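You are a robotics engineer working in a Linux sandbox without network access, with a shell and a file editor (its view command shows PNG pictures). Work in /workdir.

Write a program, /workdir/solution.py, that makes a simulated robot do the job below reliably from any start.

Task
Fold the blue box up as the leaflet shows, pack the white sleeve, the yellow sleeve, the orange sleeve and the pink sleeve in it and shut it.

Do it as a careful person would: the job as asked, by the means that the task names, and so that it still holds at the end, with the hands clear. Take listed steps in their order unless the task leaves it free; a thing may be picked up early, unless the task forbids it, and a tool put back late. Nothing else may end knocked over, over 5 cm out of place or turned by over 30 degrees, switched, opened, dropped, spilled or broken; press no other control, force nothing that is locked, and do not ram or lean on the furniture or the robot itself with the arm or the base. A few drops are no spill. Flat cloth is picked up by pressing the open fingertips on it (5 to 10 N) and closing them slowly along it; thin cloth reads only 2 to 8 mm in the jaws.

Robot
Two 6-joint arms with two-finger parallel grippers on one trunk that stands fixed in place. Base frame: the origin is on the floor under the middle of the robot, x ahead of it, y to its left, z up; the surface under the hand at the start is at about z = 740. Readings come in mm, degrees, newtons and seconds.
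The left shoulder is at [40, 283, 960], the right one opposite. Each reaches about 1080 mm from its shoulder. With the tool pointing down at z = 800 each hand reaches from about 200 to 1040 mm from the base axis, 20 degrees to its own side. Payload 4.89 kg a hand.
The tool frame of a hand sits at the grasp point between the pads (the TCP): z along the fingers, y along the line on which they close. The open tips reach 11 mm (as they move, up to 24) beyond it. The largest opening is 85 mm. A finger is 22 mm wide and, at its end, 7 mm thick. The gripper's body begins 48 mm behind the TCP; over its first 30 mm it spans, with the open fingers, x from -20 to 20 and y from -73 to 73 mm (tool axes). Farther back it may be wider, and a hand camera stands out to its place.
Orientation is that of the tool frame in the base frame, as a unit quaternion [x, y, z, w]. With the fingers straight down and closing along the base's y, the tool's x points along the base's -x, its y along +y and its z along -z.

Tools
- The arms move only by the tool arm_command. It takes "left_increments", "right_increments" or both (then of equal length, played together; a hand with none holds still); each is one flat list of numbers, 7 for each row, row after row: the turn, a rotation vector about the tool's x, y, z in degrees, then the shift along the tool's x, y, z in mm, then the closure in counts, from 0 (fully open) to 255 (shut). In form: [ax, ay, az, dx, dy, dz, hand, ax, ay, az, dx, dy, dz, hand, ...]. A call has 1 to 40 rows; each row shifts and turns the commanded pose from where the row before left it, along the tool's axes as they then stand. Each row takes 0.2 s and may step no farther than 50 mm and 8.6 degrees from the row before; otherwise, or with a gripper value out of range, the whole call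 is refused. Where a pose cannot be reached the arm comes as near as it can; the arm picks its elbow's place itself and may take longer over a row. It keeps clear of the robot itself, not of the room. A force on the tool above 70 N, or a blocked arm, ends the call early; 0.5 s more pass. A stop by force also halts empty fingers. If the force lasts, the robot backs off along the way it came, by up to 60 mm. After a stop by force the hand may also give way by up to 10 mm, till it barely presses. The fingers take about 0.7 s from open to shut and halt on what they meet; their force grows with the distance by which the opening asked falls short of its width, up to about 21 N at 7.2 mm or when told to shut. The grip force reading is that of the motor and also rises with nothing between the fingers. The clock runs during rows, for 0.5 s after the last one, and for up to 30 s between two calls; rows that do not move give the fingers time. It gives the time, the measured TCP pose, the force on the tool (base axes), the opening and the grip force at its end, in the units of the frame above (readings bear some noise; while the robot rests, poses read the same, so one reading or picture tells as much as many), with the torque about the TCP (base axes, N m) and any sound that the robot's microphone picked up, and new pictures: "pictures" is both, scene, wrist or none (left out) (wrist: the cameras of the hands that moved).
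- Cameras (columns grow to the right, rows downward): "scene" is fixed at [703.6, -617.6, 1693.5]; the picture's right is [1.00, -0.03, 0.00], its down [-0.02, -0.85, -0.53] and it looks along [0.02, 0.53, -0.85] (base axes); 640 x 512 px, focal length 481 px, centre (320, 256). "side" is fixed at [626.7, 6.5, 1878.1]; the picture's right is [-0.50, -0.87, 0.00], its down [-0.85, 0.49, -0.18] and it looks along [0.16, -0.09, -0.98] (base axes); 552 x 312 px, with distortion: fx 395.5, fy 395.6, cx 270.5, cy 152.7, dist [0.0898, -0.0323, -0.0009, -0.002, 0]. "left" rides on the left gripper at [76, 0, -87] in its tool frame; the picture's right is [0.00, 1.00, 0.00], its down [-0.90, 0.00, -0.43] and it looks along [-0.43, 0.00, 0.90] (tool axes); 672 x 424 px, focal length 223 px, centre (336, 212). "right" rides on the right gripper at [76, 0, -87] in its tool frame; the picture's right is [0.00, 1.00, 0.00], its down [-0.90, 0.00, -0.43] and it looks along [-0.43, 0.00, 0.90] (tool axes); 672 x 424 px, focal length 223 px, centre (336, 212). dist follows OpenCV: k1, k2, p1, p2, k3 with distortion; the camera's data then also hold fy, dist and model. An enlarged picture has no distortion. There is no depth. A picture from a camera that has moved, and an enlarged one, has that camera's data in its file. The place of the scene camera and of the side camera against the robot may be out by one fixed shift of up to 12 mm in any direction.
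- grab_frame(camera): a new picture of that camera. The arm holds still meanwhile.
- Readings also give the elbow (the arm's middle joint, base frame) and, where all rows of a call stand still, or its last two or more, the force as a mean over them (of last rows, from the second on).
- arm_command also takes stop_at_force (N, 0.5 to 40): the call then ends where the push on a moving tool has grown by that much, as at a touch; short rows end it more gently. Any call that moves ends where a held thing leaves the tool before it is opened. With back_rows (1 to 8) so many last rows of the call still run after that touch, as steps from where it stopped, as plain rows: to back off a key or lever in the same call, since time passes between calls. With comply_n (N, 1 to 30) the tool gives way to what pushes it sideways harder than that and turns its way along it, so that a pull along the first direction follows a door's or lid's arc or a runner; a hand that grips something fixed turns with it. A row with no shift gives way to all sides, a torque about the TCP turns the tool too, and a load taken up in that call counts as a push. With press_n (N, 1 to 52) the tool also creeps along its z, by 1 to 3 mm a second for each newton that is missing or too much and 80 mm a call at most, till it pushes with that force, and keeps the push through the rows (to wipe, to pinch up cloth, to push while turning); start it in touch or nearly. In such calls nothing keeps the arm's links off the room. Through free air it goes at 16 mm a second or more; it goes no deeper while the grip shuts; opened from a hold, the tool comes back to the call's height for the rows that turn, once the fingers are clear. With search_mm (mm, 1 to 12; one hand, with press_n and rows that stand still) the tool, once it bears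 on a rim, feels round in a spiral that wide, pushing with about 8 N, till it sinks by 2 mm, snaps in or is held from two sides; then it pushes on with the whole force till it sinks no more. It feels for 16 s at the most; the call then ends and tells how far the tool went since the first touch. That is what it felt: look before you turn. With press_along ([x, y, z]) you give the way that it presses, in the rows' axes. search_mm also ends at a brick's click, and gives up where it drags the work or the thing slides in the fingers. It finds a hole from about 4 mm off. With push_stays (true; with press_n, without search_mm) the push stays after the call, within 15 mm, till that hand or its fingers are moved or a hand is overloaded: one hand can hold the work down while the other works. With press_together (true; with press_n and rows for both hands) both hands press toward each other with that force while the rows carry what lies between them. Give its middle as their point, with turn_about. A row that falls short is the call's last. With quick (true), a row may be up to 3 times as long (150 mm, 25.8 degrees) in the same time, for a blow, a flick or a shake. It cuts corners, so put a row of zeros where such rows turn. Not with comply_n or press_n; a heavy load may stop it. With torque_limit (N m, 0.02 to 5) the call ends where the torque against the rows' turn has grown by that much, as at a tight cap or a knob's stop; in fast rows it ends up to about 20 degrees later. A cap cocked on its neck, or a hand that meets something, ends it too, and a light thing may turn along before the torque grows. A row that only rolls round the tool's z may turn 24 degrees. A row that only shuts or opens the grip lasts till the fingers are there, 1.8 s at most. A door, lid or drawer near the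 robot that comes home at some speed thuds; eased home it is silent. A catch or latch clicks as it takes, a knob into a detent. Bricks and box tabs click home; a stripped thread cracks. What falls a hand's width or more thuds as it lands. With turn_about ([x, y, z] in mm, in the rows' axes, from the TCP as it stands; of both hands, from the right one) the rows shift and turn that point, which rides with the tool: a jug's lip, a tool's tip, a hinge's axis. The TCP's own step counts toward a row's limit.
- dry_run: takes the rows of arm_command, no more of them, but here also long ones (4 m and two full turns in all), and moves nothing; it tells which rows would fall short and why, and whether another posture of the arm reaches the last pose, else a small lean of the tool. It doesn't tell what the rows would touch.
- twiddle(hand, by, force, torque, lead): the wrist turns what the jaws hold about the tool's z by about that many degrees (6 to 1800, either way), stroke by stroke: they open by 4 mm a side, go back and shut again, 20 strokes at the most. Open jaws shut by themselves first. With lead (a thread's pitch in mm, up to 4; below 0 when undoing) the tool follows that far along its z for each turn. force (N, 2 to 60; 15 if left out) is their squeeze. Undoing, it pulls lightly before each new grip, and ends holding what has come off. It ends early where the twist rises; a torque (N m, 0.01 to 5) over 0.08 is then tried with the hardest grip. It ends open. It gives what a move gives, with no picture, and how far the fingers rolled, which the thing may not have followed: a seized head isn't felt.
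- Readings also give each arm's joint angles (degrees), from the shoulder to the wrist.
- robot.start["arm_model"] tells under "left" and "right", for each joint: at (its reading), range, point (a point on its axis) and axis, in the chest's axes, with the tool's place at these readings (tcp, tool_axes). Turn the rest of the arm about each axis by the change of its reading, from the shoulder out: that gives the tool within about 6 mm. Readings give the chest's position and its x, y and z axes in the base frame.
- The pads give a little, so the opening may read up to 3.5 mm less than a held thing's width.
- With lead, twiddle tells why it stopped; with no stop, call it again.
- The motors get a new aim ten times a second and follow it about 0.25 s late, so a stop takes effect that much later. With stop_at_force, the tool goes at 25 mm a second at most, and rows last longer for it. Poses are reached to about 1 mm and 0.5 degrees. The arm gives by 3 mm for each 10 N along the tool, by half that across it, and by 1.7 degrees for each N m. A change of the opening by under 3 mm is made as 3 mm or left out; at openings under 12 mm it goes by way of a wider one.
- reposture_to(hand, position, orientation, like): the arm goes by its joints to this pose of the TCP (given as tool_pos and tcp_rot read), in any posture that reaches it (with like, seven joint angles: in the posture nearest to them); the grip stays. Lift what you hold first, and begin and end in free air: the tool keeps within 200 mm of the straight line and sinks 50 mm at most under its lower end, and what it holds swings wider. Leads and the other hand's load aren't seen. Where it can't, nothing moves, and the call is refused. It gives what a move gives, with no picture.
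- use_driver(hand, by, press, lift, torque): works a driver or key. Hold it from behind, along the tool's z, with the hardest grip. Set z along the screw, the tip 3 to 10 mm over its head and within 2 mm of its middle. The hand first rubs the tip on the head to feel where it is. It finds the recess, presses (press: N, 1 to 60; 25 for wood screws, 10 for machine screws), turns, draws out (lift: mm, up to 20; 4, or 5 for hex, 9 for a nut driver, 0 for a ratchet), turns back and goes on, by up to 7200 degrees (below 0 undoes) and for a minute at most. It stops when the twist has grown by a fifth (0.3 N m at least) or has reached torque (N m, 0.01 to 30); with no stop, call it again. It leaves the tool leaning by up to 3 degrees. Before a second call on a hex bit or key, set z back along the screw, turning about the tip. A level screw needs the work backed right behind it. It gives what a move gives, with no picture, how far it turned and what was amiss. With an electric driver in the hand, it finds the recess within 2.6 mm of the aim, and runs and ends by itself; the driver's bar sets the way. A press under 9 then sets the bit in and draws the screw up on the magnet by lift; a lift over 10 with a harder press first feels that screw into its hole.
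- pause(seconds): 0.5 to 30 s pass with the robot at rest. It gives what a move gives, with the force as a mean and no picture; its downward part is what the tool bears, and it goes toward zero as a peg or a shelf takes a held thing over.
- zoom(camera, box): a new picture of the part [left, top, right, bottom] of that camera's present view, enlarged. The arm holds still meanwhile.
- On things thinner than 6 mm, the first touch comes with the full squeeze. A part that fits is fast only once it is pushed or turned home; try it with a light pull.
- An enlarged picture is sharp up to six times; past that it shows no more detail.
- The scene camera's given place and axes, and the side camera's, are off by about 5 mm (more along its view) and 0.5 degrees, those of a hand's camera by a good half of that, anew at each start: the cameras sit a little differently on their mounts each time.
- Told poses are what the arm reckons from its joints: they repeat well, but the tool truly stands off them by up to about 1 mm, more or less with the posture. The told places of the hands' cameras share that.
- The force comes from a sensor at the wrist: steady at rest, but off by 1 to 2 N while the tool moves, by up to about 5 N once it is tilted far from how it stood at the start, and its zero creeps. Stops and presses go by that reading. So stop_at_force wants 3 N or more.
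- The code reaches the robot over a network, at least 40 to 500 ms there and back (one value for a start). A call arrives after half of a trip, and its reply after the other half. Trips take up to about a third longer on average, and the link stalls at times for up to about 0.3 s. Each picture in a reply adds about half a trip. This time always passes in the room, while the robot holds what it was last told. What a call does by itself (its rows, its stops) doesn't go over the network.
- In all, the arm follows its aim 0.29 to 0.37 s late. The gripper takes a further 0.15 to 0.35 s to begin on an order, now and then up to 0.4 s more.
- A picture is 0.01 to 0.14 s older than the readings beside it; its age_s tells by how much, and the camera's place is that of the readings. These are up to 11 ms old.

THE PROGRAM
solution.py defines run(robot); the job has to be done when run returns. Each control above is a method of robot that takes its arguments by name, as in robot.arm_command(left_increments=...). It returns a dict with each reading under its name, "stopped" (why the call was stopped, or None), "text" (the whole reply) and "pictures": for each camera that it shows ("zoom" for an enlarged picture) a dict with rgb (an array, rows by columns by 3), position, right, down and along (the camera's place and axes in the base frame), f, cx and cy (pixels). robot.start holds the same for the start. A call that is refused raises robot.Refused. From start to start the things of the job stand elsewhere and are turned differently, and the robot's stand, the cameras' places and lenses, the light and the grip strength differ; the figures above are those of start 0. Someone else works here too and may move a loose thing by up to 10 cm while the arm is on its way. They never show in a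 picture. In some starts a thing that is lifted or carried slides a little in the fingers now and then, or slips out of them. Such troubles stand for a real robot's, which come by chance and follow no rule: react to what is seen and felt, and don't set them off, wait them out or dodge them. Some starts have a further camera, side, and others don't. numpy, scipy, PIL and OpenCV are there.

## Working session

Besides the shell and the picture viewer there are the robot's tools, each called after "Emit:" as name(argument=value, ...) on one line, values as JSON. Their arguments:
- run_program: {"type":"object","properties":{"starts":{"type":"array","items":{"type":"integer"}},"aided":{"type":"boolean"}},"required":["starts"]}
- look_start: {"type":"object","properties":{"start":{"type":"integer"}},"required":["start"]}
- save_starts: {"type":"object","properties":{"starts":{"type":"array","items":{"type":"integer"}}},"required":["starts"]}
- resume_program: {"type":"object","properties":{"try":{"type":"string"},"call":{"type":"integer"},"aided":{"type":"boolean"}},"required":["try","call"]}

Start 0 reads:
time_s: 0.0
left_tool_pos: [564.2, 211.0, 1042.3]
left_tcp_rot: [0.001, 1.0, 0.0, 0.0]
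left_contact_force: [0.0, 0.0, 0.0]
left_torque: [0.0, 0.0, 0.0]
left_grip_width: 85.1
left_grip_force: 0.0
left_joint angles: [8.3, 6.7, 0.0, 97.8, 104.4, 90.0, 8.2]
left_elbow: [108.0, 406.0, 1382.0]
right_tool_pos: [525.1, -337.8, 972.6]
right_tcp_rot: [0.001, 1.0, 0.0, 0.0]
right_contact_force: [0.0, 0.0, 0.0]
right_torque: [0.0, 0.0, 0.0]
right_grip_width: 85.1
right_grip_force: 0.1
right_joint angles: [-6.4, 0.0, 0.0, 115.8, 115.8, 90.0, -6.4]
right_elbow: [61.0, -412.9, 1384.9]
chest position: [-0.0, -0.0, 959.9]
chest axes: [[1.0, -0.0002, 0.0], [0.0002, 1.0, 0.0], [0.0, 0.0, 1.0]]
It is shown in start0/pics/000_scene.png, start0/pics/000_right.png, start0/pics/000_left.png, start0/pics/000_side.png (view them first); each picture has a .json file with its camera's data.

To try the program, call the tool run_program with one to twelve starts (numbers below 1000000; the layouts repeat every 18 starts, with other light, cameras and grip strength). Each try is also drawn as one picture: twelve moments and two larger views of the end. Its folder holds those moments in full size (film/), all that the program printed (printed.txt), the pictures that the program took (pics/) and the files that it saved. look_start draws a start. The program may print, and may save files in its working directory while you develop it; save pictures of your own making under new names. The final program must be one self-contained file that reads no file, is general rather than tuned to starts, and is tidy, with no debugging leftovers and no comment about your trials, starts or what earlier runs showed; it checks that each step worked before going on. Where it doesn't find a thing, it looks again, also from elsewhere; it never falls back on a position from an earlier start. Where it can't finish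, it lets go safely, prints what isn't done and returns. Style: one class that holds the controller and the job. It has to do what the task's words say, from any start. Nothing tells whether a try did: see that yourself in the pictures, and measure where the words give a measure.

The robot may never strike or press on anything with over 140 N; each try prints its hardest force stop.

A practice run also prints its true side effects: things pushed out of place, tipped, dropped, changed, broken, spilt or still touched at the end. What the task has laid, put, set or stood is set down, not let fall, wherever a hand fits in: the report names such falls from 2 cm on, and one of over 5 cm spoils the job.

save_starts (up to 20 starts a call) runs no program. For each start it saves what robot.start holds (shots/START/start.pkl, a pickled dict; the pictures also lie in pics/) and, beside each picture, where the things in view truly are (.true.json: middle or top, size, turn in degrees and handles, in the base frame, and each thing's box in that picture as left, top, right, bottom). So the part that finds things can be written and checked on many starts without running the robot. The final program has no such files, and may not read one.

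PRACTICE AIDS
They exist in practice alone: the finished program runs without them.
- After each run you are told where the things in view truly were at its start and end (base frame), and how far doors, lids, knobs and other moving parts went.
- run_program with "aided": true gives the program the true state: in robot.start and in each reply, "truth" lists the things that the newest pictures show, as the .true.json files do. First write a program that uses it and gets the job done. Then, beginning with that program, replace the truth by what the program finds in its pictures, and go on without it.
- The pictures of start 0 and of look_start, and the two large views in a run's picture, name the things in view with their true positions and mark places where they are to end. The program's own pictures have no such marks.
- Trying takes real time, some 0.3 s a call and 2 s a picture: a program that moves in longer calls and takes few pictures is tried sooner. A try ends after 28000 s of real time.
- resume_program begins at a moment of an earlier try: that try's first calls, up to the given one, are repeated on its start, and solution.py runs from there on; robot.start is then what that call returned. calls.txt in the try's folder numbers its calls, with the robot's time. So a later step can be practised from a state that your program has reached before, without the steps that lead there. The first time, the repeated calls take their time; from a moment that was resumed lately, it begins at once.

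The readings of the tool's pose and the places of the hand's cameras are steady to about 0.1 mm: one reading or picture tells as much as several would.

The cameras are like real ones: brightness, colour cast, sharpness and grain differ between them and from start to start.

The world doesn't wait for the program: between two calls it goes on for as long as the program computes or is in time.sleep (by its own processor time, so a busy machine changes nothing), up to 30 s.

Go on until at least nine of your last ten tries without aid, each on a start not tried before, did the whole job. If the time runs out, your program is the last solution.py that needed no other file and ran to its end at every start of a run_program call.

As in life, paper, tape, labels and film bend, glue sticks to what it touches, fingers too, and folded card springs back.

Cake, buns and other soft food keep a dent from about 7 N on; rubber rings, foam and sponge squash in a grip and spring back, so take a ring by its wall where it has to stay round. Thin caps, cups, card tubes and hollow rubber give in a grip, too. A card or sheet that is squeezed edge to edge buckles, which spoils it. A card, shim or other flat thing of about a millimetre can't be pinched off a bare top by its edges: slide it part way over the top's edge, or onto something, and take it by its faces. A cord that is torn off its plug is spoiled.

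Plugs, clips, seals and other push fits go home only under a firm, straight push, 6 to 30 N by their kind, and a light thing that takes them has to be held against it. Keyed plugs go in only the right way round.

```bash
cd /workdir; ls -laR . | head -60; cat start0/pics/*.json; nproc; free -g; python3 -V
```

```text
.:
total 16
drwxr-xr-x  4 agent agent 4096 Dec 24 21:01 .
drwxr-xr-x 22 root  root  4096 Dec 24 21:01 ..
drwxr-xr-x  2 agent agent 4096 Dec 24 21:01 pics
drwxr-xr-x  3 agent agent 4096 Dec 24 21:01 start0

./pics:
total 8
drwxr-xr-x 2 agent agent 4096 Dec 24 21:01 .
drwxr-xr-x 4 agent agent 4096 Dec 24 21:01 ..

./start0:
total 12
drwxr-xr-x 3 agent agent 4096 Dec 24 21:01 .
drwxr-xr-x 4 agent agent 4096 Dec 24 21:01 ..
drwxr-xr-x 2 agent agent 4096 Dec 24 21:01 pics

./start0/pics:
total 1584
drwxr-xr-x 2 agent agent   4096 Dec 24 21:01 .
drwxr-xr-x 3 agent agent   4096 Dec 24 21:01 ..
-rw-r--r-- 1 agent agent    194 Jan  1  1970 000_left.json
-rw-r--r-- 1 agent agent 442810 Jan  1  1970 000_left.png
-rw-r--r-- 1 agent agent    194 Jan  1  1970 000_right.json
-rw-r--r-- 1 agent agent 420834 Jan  1  1970 000_right.png
-rw-r--r-- 1 agent agent    195 Jan  1  1970 000_scene.json
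-rw-r--r-- 1 agent agent 478870 Jan  1  1970 000_scene.png
-rw-r--r-- 1 agent agent    273 Jan  1  1970 000_side.json
-rw-r--r-- 1 agent agent 248257 Jan  1  1970 000_side.png
{"position": [488.2, 211.1, 1128.5], "right": [0.0022, 1.0, 0.0008], "down": [0.9029, -0.0023, 0.4298], "along": [0.4298, -0.0002, -0.9029], "f": 223.0, "cx": 336.0, "cy": 212.0, "age_s": 0.085}{"position": [448.6, -336.7, 1059.8], "right": [0.0022, 1.0, 0.0014], "down": [0.9027, -0.0026, 0.4302], "along": [0.4302, 0.0003, -0.9027], "f": 223.0, "cx": 336.0, "cy": 212.0, "age_s": 0.088}{"position": [703.6, -617.6, 1693.5], "right": [0.9996, -0.0291, 0.0], "down": [-0.0247, -0.8469, -0.5312], "along": [0.0155, 0.531, -0.8472], "f": 481.4, "cx": 320.0, "cy": 256.0, "age_s": 0.08}{"position": [626.7, 6.5, 1878.1], "right": [-0.4965, -0.868, 0.0], "down": [-0.8538, 0.4884, -0.1802], "along": [0.1564, -0.0895, -0.9836], "f": 395.5, "cx": 270.5, "cy": 152.7, "fy": 395.6, "dist": [0.0898, -0.0323, -0.0009, -0.002, 0], "model": "radial", "age_s": 0.069}2
               total        used        free      shared  buff/cache   available
Mem:               3           0           3           0           0           3
Swap:              0           0           0
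Python 3.13.15
```

View /workdir/start0/pics/000_scene.png

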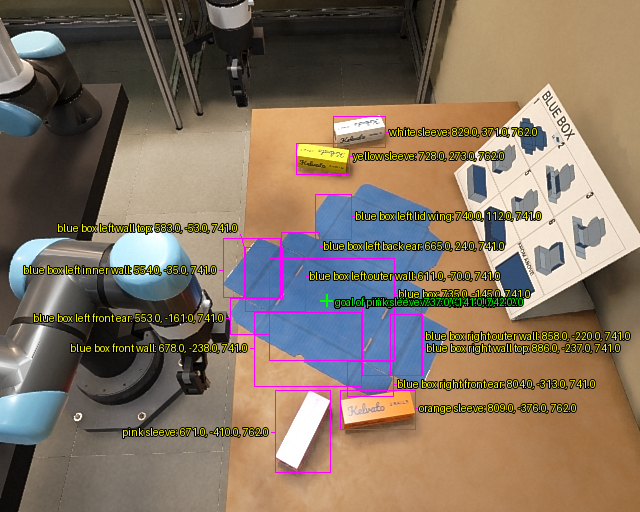

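View /workdir/start0/pics/000_right.png

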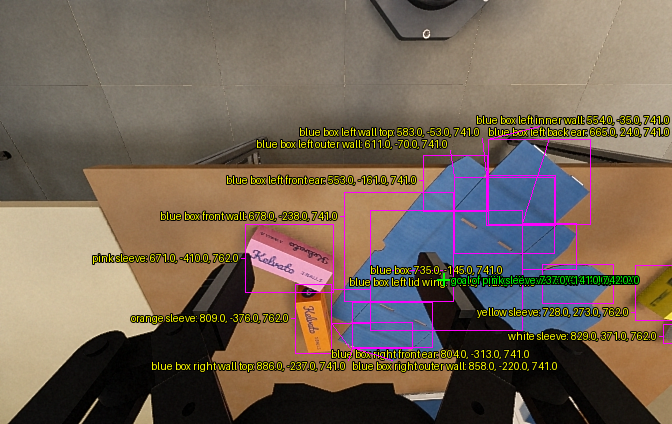

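View /workdir/start0/pics/000_left.png

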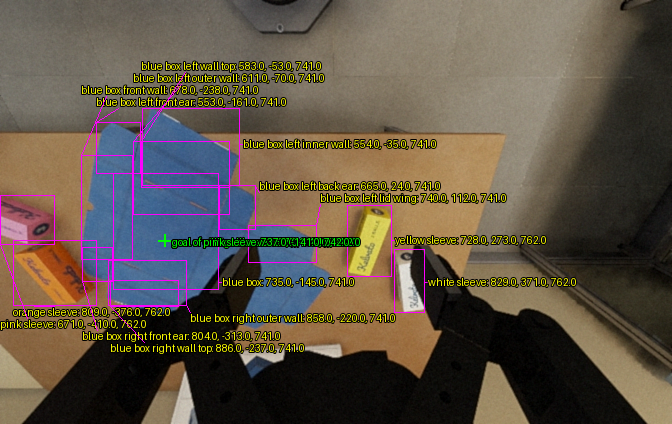

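View /workdir/start0/pics/000_side.png

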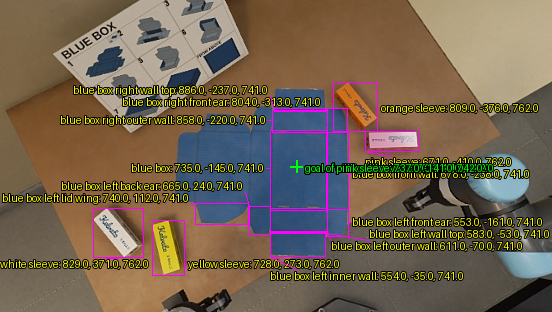

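Emit:
save_starts(starts=[0,1,2,3,4,5,6,7,8,9,10,11,12,13,14,15,16,17])

```text
shots/0: start.pkl, pics/000_scene.true.json, pics/000_right.true.json, pics/000_left.true.json, pics/000_side.true.json
shots/1: start.pkl, pics/000_scene.true.json, pics/000_right.true.json, pics/000_left.true.json, pics/000_side.true.json
shots/2: start.pkl, pics/000_scene.true.json, pics/000_right.true.json, pics/000_left.true.json, pics/000_side.true.json
shots/3: start.pkl, pics/000_scene.true.json, pics/000_right.true.json, pics/000_left.true.json, pics/000_side.true.json
shots/4: start.pkl, pics/000_scene.true.json, pics/000_right.true.json, pics/000_left.true.json, pics/000_side.true.json
shots/5: start.pkl, pics/000_scene.true.json, pics/000_right.true.json, pics/000_left.true.json, pics/000_side.true.json
shots/6: start.pkl, pics/000_scene.true.json, pics/000_right.true.json, pics/000_left.true.json, pics/000_side.true.json
shots/7: start.pkl, pics/000_scene.true.json, pics/000_right.true.json, pics/000_left.true.json, pics/000_side.true.json
shots/8: start.pkl, pics/000_scene.true.json, pics/000_right.true.json, pics/000_left.true.json, pics/000_side.true.json
shots/9: start.pkl, pics/000_scene.true.json, pics/000_right.true.json, pics/000_left.true.json, pics/000_side.true.json
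shots/10: start.pkl, pics/000_scene.true.json, pics/000_right.true.json, pics/000_left.true.json, pics/000_side.true.json
shots/11: start.pkl, pics/000_scene.true.json, pics/000_right.true.json, pics/000_left.true.json, pics/000_side.true.json
shots/12: start.pkl, pics/000_scene.true.json, pics/000_right.true.json, pics/000_left.true.json, pics/000_side.true.json
shots/13: start.pkl, pics/000_scene.true.json, pics/000_right.true.json, pics/000_left.true.json, pics/000_side.true.json
shots/14: start.pkl, pics/000_scene.true.json, pics/000_right.true.json, pics/000_left.true.json, pics/000_side.true.json
shots/15: start.pkl, pics/000_scene.true.json, pics/000_right.true.json, pics/000_left.true.json, pics/000_side.true.json
shots/16: start.pkl, pics/000_scene.true.json, pics/000_right.true.json, pics/000_left.true.json, pics/000_side.true.json
shots/17: start.pkl, pics/000_scene.true.json, pics/000_right.true.json, pics/000_left.true.json, pics/000_side.true.json
```

```bash
cd /workdir; cat > solution.py <<'E'
import numpy as np
from PIL import Image
def run(robot):
    print({k:v for k,v in robot.start.items() if k not in('pictures',)})
    for i,(c,b) in enumerate([('scene',[440,80,640,330]),('scene',[480,80,600,200]),('scene',[520,150,640,280]),('scene',[450,130,560,240]),('scene',[470,200,590,320]),('side',[40,0,260,135]),('scene',[210,170,470,410])]):
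        r=robot.zoom(camera=c,box=b)
        print(r['text'])
E
```

```text
(no output)
```

Emit:
run_program(starts=[0], aided=true)

```text
start 0: the program ran to its end; ended at 4 s after 7 calls; force stops 0; side effects: none; picture: runs/002_start0/film.png
truly, at the start (base frame, mm): blue box middle [735.0, -145.0, 741.0], turned -31.0 degrees; white sleeve middle [829.0, 371.0, 762.0], turned -168.0 degrees; blue box inside top [737.0, -141.0, 742.0], turned -31.0 degrees; yellow sleeve middle [728.0, 273.0, 762.0], turned 167.0 degrees; orange sleeve middle [809.0, -376.0, 762.0], turned 7.0 degrees; pink sleeve middle [671.0, -410.0, 762.0], turned 61.0 degrees; blue box left front ear middle [553.0, -161.0, 741.0], turned to -0.0 degrees (shut 90.0, open 0.0); blue box front wall middle [678.0, -238.0, 741.0], turned to 0.0 degrees (shut 90.0, open 0.0); blue box left lid wing middle [740.0, 112.0, 741.0], turned to 0.0 degrees (shut 90.0, open 0.0); blue box right front ear middle [804.0, -313.0, 741.0], turned to -0.0 degrees (shut 90.0, open 0.0); blue box left outer wall middle [611.0, -70.0, 741.0], turned to 0.0 degrees (shut 90.0, open 0.0); blue box left back ear middle [665.0, 24.0, 741.0], turned to 0.0 degrees (shut 90.0, open 0.0); blue box left wall top middle [583.0, -53.0, 741.0], turned to 0.0 degrees (shut 90.0, open 0.0); blue box left inner wall middle [554.0, -35.0, 741.0], turned to 0.0 degrees (shut 90.0, open 0.0); blue box right outer wall middle [858.0, -220.0, 741.0], turned to 0.0 degrees (shut 90.0, open 0.0); blue box right wall top middle [886.0, -237.0, 741.0], turned to 0.0 degrees (shut 90.0, open 0.0)
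truly, at the end (base frame, mm): blue box middle [735.0, -145.0, 741.0], turned -31.0 degrees; white sleeve middle [829.0, 371.0, 762.0], turned -168.0 degrees; blue box inside top [737.0, -141.0, 742.0], turned -31.0 degrees; yellow sleeve middle [728.0, 273.0, 762.0], turned 167.0 degrees; orange sleeve middle [809.0, -376.0, 762.0], turned 7.0 degrees; pink sleeve middle [671.0, -410.0, 762.0], turned 61.0 degrees; blue box left front ear middle [553.0, -161.0, 741.0], turned to -0.0 degrees (shut 90.0, open 0.0); blue box front wall middle [678.0, -238.0, 741.0], turned to 0.0 degrees (shut 90.0, open 0.0); blue box left lid wing middle [740.0, 112.0, 741.0], turned to 0.0 degrees (shut 90.0, open 0.0); blue box right front ear middle [804.0, -313.0, 741.0], turned to -0.0 degrees (shut 90.0, open 0.0); blue box left outer wall middle [611.0, -70.0, 741.0], turned to 0.0 degrees (shut 90.0, open 0.0); blue box left back ear middle [665.0, 24.0, 741.0], turned to 0.0 degrees (shut 90.0, open 0.0); blue box left wall top middle [583.0, -53.0, 741.0], turned to 0.0 degrees (shut 90.0, open 0.0); blue box left inner wall middle [554.0, -35.0, 741.0], turned to 0.0 degrees (shut 90.0, open 0.0); blue box right outer wall middle [858.0, -220.0, 741.0], turned to 0.0 degrees (shut 90.0, open 0.0); blue box right wall top middle [886.0, -237.0, 741.0], turned to 0.0 degrees (shut 90.0, open 0.0)
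truly, parts that move: blue box left front ear turns from 90 (shut) to 0 (open) degrees: -0 at the start, -0 to -0 on the way, -0 at the end; blue box front wall turns from 90 (shut) to 0 (open) degrees: 0 at the start, 0 to 0 on the way, 0 at the end; blue box left lid wing turns from 90 (shut) to 0 (open) degrees: 0 at the start, 0 to 0 on the way, 0 at the end; blue box right front ear turns from 90 (shut) to 0 (open) degrees: -0 at the start, -0 to -0 on the way, -0 at the end; blue box left outer wall turns from 90 (shut) to 0 (open) degrees: 0 at the start, 0 to 0 on the way, 0 at the end; blue box left back ear turns from 90 (shut) to 0 (open) degrees: 0 at the start, 0 to 0 on the way, 0 at the end; blue box left wall top turns from 90 (shut) to 0 (open) degrees: 0 at the start, 0 to 0 on the way, 0 at the end; blue box left inner wall turns from 90 (shut) to 0 (open) degrees: 0 at the start, 0 to 0 on the way, 0 at the end
x left wall top', 'centre': [583.0, -53.0, 741.0], 'moves': 'turns', 'axis': [0.52, 0.85, 0.0], 'pivot': [585.0, -54.0, 741.0], 'now': 0.0, 'shut_open': [90.0, 0.0]}, {'name': 'blue box left inner wall', 'centre': [554.0, -35.0, 741.0], 'handles': [[535.0, -24.0, 741.0]], 'moves': 'turns', 'axis': [0.52, 0.85, 0.0], 'pivot': [581.0, -51.0, 741.0], 'now': 0.0, 'shut_open': [90.0, 0.0]}, {'name': 'blue box right outer wall', 'centre': [858.0, -220.0, 741.0], 'moves': 'turns', 'axis': [-0.52, -0.85, 0.0], 'pivot': [831.0, -204.0, 741.0], 'now': 0.0, 'shut_open': [90.0, 0.0]}, {'name': 'blue box right wall top', 'centre': [886.0, -237.0, 741.0], 'moves': 'turns', 'axis': [-0.52, -0.85, 0.0], 'pivot': [884.0, -236.0, 741.0], 'now': 0.0, 'shut_open': [90.0, 0.0]}], 'arm_model': {'left': {'at': [8.29, 6.71, 0.0, 97.75, 104.44, 89.97, 8.23], 'range':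 [[-170.0, 170.0], [-95.0, 112.0], [0.0, 0.0], [2.0, 164.0], [-66.0, 273.0], [-170.0, 170.0], [-175.0, 175.0]], 'point': [[60.0, 420.0, 0.0], [40.1, 283.4, 0.0], [40.1, 283.4, 0.0], [108.2, 405.9, 422.1], [483.8, 351.2, 324.2], [465.5, 225.5, 324.2], [564.4, 211.1, 224.1]], 'axis': [[0.0, 0.0, -1.0], [0.1441, 0.9896, 0.0], [0.0, 0.0, 0.0], [0.1441, 0.9896, 0.0], [-0.1441, -0.9896, 0.0], [0.9896, -0.1441, -0.0005], [0.0006, 0.0004, 1.0]], 'slides': [False, False, False, False, False, False, False], 'tcp': [564.3, 211.0, 82.1], 'tool_axes': [[-1.0, 0.0011, 0.0006], [0.0011, 1.0, -0.0004], [-0.0006, -0.0004, -1.0]]}, 'right': {'at': [-6.45, 0.01, 0.0, 115.78, 115.79, 89.99, -6.38], 'range': [[-170.0, 170.0], [-95.0, 112.0], [0.0, 0.0], [2.0, 164.0], [-66.0, 273.0], [-170.0, 170.0], [-175.0, 175.0]], 'point': [[60.0, -420.0, 0.0], [75.5, -282.9, 0.0], [75.5, -282.9, 0.0], [60.9, -413.1, 425.0], [411.6, -452.7, 254.4], [425.9, -326.5, 254.4], [525.2, -337.7, 154.4]], 'axis': [[0.0, 0.0, 1.0], [0.1123, 0.9937, 0.0], [0.0, 0.0, 0.0], [0.1123, 0.9937, 0.0], [-0.1123, -0.9937, 0.0], [-0.9937, 0.1123, 0.0001], [-0.0001, 0.0002, -1.0]], 'slides': [False, False, False, False, False, False, False], 'tcp': [525.2, -337.7, 12.4], 'tool_axes': [[-1.0, 0.0012, 0.0001], [0.0012, 1.0, 0.0002], [-0.0001, 0.0002, -1.0]]}}}
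2.05 times; it has an f, cx and cy of its own
4.27 times; it has an f, cx and cy of its own
3.94 times; it has an f, cx and cy of its own
4.65 times; it has an f, cx and cy of its own
4.27 times; it has an f, cx and cy of its own
2.36 times; it has an f, cx and cy of its own
2.13 times; it has an f, cx and cy of its own
```

```bash
cd /workdir; ls -R runs | head -50; cat runs/002_start0/printed.txt | head -c 7000; echo; cat runs/002_start0/calls.txt; cat shots/0/pics/000_scene.true.json
```

```text
runs:
002_start0

runs/002_start0:
calls.txt
film
film.png
pics
printed.txt
solution.py

runs/002_start0/film:
00_0s.png
01_0s.png
02_0s.png
03_0s.png
04_0s.png
05_0s.png
06_4s.png
07_4s.png
08_4s.png
09_4s.png
10_4s.png
11_4s.png

runs/002_start0/pics:
000_left.json
000_left.png
000_right.json
000_right.png
000_scene.json
000_scene.png
000_side.json
000_side.png
001_zoom.json
001_zoom.png
002_zoom.json
002_zoom.png
003_zoom.json
003_zoom.png
004_zoom.json
004_zoom.png
005_zoom.json
005_zoom.png
006_zoom.json
006_zoom.png
007_zoom.json
007_zoom.png
{'stopped': None, 'text': 'time_s: 0.0\nleft_tool_pos: [564.2, 211.0, 1042.3]\nleft_tcp_rot: [0.001, 1.0, 0.0, 0.0]\nleft_contact_force: [0.0, 0.0, 0.0]\nleft_torque: [0.0, 0.0, 0.0]\nleft_grip_width: 85.1\nleft_grip_force: 0.0\nleft_joint angles: [8.3, 6.7, 0.0, 97.8, 104.4, 90.0, 8.2]\nleft_elbow: [108.0, 406.0, 1382.0]\nright_tool_pos: [525.1, -337.8, 972.6]\nright_tcp_rot: [0.001, 1.0, 0.0, 0.0]\nright_contact_force: [0.0, 0.0, 0.0]\nright_torque: [0.0, 0.0, 0.0]\nright_grip_width: 85.1\nright_grip_force: 0.1\nright_joint angles: [-6.4, 0.0, 0.0, 115.8, 115.8, 90.0, -6.4]\nright_elbow: [61.0, -412.9, 1384.9]\nchest position: [-0.0, -0.0, 959.9]\nchest axes: [[1.0, -0.0002, 0.0], [0.0002, 1.0, 0.0], [0.0, 0.0, 1.0]]', 'time_s':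 0.0, 'left_tool_pos': [564.2, 211.0, 1042.3], 'left_tcp_rot': [0.001, 1.0, 0.0, 0.0], 'left_contact_force': [0.0, 0.0, 0.0], 'left_torque': [0.0, 0.0, 0.0], 'left_grip_width': 85.1, 'left_grip_force': 0.0, 'left_joint angles': [8.3, 6.7, 0.0, 97.8, 104.4, 90.0, 8.2], 'left_elbow': [108.0, 406.0, 1382.0], 'right_tool_pos': [525.1, -337.8, 972.6], 'right_tcp_rot': [0.001, 1.0, 0.0, 0.0], 'right_contact_force': [0.0, 0.0, 0.0], 'right_torque': [0.0, 0.0, 0.0], 'right_grip_width': 85.1, 'right_grip_force': 0.1, 'right_joint angles': [-6.4, 0.0, 0.0, 115.8, 115.8, 90.0, -6.4], 'right_elbow': [61.0, -412.9, 1384.9], 'chest position': [-0.0, -0.0, 959.9], 'chest axes': [[1.0, -0.0002, 0.0], [0.0002, 1.0, 0.0], [0.0, 0.0, 1.0]], 'truth': [{'name': 'blue box', 'centre': [735.0, -145.0, 741.0], 'size': [226.0, 157.0, 2.0], 'yaw': -31.0, 'tilt': 0, 'foot_top_z': [740.0, 742.0]}, {'name': 'white sleeve', 'centre': [829.0, 371.0, 762.0], 'size': [132.0, 44.0, 44.0], 'yaw': -168.0, 'tilt': 0, 'foot_top_z': [740.0, 784.0]}, {'name': 'blue box inside', 'top': [737.0, -141.0, 742.0], 'size': [187.0, 131.0], 'yaw': -31.0}, {'name': 'yellow sleeve', 'centre': [728.0, 273.0, 762.0], 'size': [132.0, 44.0, 44.0], 'yaw': 167.0, 'tilt': 0, 'foot_top_z': [740.0, 784.0]}, {'name': 'orange sleeve', 'centre': [809.0, -376.0, 762.0], 'size': [132.0, 44.0, 44.0], 'yaw': 7.0, 'tilt': 0, 'foot_top_z': [740.0, 784.0]}, {'name': 'pink sleeve', 'centre': [671.0, -410.0, 762.0], 'size': [132.0, 44.0, 44.0], 'yaw': 61.0, 'tilt': 0, 'foot_top_z': [740.0, 784.0]}, {'name': 'blue box left front ear', 'centre': [553.0, -161.0, 741.0], 'handles': [[529.0, -142.0, 741.0]], 'moves': 'turns', 'axis': [0.52, 0.85, 0.0], 'pivot': [583.0, -181.0, 741.0], 'now': -0.0, 'shut_open': [90.0, 0.0]}, {'name': 'blue box front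 wall', 'centre': [678.0, -238.0, 741.0], 'moves': 'turns', 'axis': [-0.85, 0.52, 0.0], 'pivot': [694.0, -212.0, 741.0], 'now': 0.0, 'shut_open': [90.0, 0.0]}, {'name': 'blue box left lid wing', 'centre': [740.0, 112.0, 741.0], 'handles': [[730.0, 138.0, 741.0]], 'moves': 'turns', 'axis': [0.52, 0.85, 0.0], 'pivot': [758.0, 95.0, 741.0], 'now': 0.0, 'shut_open': [90.0, 0.0]}, {'name': 'blue box right front ear', 'centre': [804.0, -313.0, 741.0], 'handles': [[832.0, -326.0, 741.0]], 'moves': 'turns', 'axis': [-0.52, -0.85, 0.0], 'pivot': [772.0, -297.0, 741.0], 'now': -0.0, 'shut_open': [90.0, 0.0]}, {'name': 'blue box left outer wall', 'centre': [611.0, -70.0, 741.0], 'moves': 'turns', 'axis': [0.52, 0.85, 0.0], 'pivot': [638.0, -86.0, 741.0], 'now': 0.0, 'shut_open': [90.0, 0.0]}, {'name': 'blue box left back ear', 'centre': [665.0, 24.0, 741.0], 'handles': [[637.0, 36.0, 741.0]], 'moves': 'turns', 'axis': [0.52, 0.85, 0.0], 'pivot': [697.0, 7.0, 741.0], 'now': 0.0, 'shut_open': [90.0, 0.0]}, {'name': 'blue box left wall top', 'centre': [583.0, -53.0, 741.0], 'moves': 'turns', 'axis': [0.52, 0.85, 0.0], 'pivot': [585.0, -54.0, 741.0], 'now': 0.0, 'shut_open': [90.0, 0.0]}, {'name': 'blue box left inner wall', 'centre': [554.0, -35.0, 741.0], 'handles': [[535.0, -24.0, 741.0]], 'moves': 'turns', 'axis': [0.52, 0.85, 0.0], 'pivot': [581.0, -51.0, 741.0], 'now': 0.0, 'shut_open': [90.0, 0.0]}, {'name': 'blue box right outer wall', 'centre': [858.0, -220.0, 741.0], 'moves': 'turns', 'axis': [-0.52, -0.85, 0.0], 'pivot': [831.0, -204.0, 741.0], 'now': 0.0, 'shut_open': [90.0, 0.0]}, {'name': 'blue box right wall top', 'centre': [886.0, -237.0, 741.0], 'moves': 'turns', 'axis': [-0.52, -0.85, 0.0], 'pivot': [884.0, -236.0, 741.0], 'now': 0.0, 'shut_open': [90.0, 0.0]}], 'arm_model':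 {'left': {'at': [8.29, 6.71, 0.0, 97.75, 104.44, 89.97, 8.23], 'range': [[-170.0, 170.0], [-95.0, 112.0], [0.0, 0.0], [2.0, 164.0], [-66.0, 273.0], [-170.0, 170.0], [-175.0, 175.0]], 'point': [[60.0, 420.0, 0.0], [40.1, 283.4, 0.0], [40.1, 283.4, 0.0], [108.2, 405.9, 422.1], [483.8, 351.2, 324.2], [465.5, 225.5, 324.2], [564.4, 211.1, 224.1]], 'axis': [[0.0, 0.0, -1.0], [0.1441, 0.9896, 0.0], [0.0, 0.0, 0.0], [0.1441, 0.9896, 0.0], [-0.1441, -0.9896, 0.0], [0.9896, -0.1441, -0.0005], [0.0006, 0.0004, 1.0]], 'slides': [False, False, False, False, False, False, False], 'tcp': [564.3, 211.0, 82.1], 'tool_axes': [[-1.0, 0.0011, 0.0006], [0.0011, 1.0, -0.0004], [-0.0006, -0.0004, -1.0]]}, 'right': {'at': [-6.45, 0.01, 0.0, 115.78, 115.79, 89.99, -6.38], 'range': [[-170.0, 170.0], [-95.0, 112.0], [0.0, 0.0], [2.0, 164.0], [-66.0, 273.0], [-170.0, 170.0], [-175.0, 175.0]], 'point': [[60.0, -420.0, 0.0], [75.5, -282.9, 0.0], [75.5, -282.9, 0.0], [60.9, -413.1, 425.0], [411.6, -452.7, 254.4], [425.9, -326.5, 254.4], [525.2, -337.7, 154.4]], 'axis': [[0.0, 0.0, 1.0], [0.1123, 0.9937, 0.0], [0.0, 0.0, 0.0], [0.1123, 0.9937, 0.0], [-0.1123, -0.9937, 0.0], [-0.9937, 0.1123, 0.0001], [-0.0001, 0.0002, -1.0]], 'slides': [False, False, False, False, False, False, False], 'tcp': [525.2, -337.7, 12.4], 'tool_axes': [[-1.0, 0.0012, 0.0001], [0.0012, 1.0, 0.0002], [-0.0001, 0.0002, -1.0]]}}}
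2.05 times; it has an f, cx and cy of its own
4.27 times; it has an f, cx and cy of its own
3.94 times; it has an f, cx and cy of its own
4.65 times; it has an f, cx and cy of its own
4.27 times; it has an f, cx and cy of its own
2.36 times; it has an f, cx and cy of its own
2.13 times; it has an f, cx and cy of its own

1 0.2 s zoom
2 0.8 s zoom
3 1.3 s zoom
4 2.0 s zoom
5 2.6 s zoom
6 3.1 s zoom
7 3.6 s zoom
{"time_s": 0.0, "things": [{"name": "blue box", "centre": [735.0, -145.0, 741.0], "size": [226.0, 157.0, 2.0], "yaw": -31.0, "tilt": 0, "foot_top_z": [740.0, 742.0], "box": [269, 258, 394, 360]}, {"name": "white sleeve", "centre": [829.0, 371.0, 762.0], "size": [132.0, 44.0, 44.0], "yaw": -168.0, "tilt": 0, "foot_top_z": [740.0, 784.0], "box": [333, 116, 385, 147]}, {"name": "blue box inside", "top": [737.0, -141.0, 742.0], "size": [187.0, 131.0], "yaw": -31.0}, {"name": "yellow sleeve", "centre": [728.0, 273.0, 762.0], "size": [132.0, 44.0, 44.0], "yaw": 167.0, "tilt": 0, "foot_top_z": [740.0, 784.0], "box": [296, 143, 349, 174]}, {"name": "orange sleeve", "centre": [809.0, -376.0, 762.0], "size": [132.0, 44.0, 44.0], "yaw": 7.0, "tilt": 0, "foot_top_z": [740.0, 784.0], "box": [340, 390, 415, 429]}, {"name": "pink sleeve", "centre": [671.0, -410.0, 762.0], "size": [132.0, 44.0, 44.0], "yaw": 61.0, "tilt": 0, "foot_top_z": [740.0, 784.0], "box": [275, 390, 330, 472]}, {"name": "blue box left front ear", "centre": [553.0, -161.0, 741.0], "handles": [[529.0, -142.0, 741.0]], "moves": "turns", "axis": [0.52, 0.85, 0.0], "pivot": [583.0, -181.0, 741.0], "now": -0.0, "shut_open": [90.0, 0.0], "box": [230, 298, 269, 334]}, {"name": "blue box front wall", "centre": [678.0, -238.0, 741.0], "moves": "turns", "axis": [-0.85, 0.52, 0.0], "pivot": [694.0, -212.0, 741.0], "now":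 0.0, "shut_open": [90.0, 0.0], "box": [254, 312, 361, 386]}, {"name": "blue box left lid wing", "centre": [740.0, 112.0, 741.0], "handles": [[730.0, 138.0, 741.0]], "moves": "turns", "axis": [0.52, 0.85, 0.0], "pivot": [758.0, 95.0, 741.0], "now": 0.0, "shut_open": [90.0, 0.0], "box": [315, 194, 351, 239]}, {"name": "blue box right front ear", "centre": [804.0, -313.0, 741.0], "handles": [[832.0, -326.0, 741.0]], "moves": "turns", "axis": [-0.52, -0.85, 0.0], "pivot": [772.0, -297.0, 741.0], "now": -0.0, "shut_open": [90.0, 0.0], "box": [347, 361, 393, 396]}, {"name": "blue box left outer wall", "centre": [611.0, -70.0, 741.0], "moves": "turns", "axis": [0.52, 0.85, 0.0], "pivot": [638.0, -86.0, 741.0], "now": 0.0, "shut_open": [90.0, 0.0], "box": [245, 247, 305, 311]}, {"name": "blue box left back ear", "centre": [665.0, 24.0, 741.0], "handles": [[637.0, 36.0, 741.0]], "moves": "turns", "axis": [0.52, 0.85, 0.0], "pivot": [697.0, 7.0, 741.0], "now": 0.0, "shut_open": [90.0, 0.0], "box": [281, 232, 319, 258]}, {"name": "blue box left wall top", "centre": [583.0, -53.0, 741.0], "moves": "turns", "axis": [0.52, 0.85, 0.0], "pivot": [585.0, -54.0, 741.0], "now": 0.0, "shut_open": [90.0, 0.0], "box": [244, 247, 282, 298]}, {"name": "blue box left inner wall", "centre": [554.0, -35.0, 741.0], "handles": [[535.0, -24.0, 741.0]], "moves": "turns", "axis": [0.52, 0.85, 0.0], "pivot": [581.0, -51.0, 741.0], "now": 0.0, "shut_open": [90.0, 0.0], "box": [223, 238, 280, 297]}, {"name": "blue box right outer wall", "centre": [858.0, -220.0, 741.0], "moves": "turns", "axis": [-0.52, -0.85, 0.0], "pivot": [831.0, -204.0, 741.0], "now": 0.0, "shut_open": [90.0, 0.0], "box": [362, 300, 421, 375]}, {"name": "blue box right wall top", "centre": [886.0, -237.0, 741.0], "moves": "turns", "axis":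 [-0.52, -0.85, 0.0], "pivot": [884.0, -236.0, 741.0], "now": 0.0, "shut_open": [90.0, 0.0], "box": [390, 314, 422, 375]}]}
```

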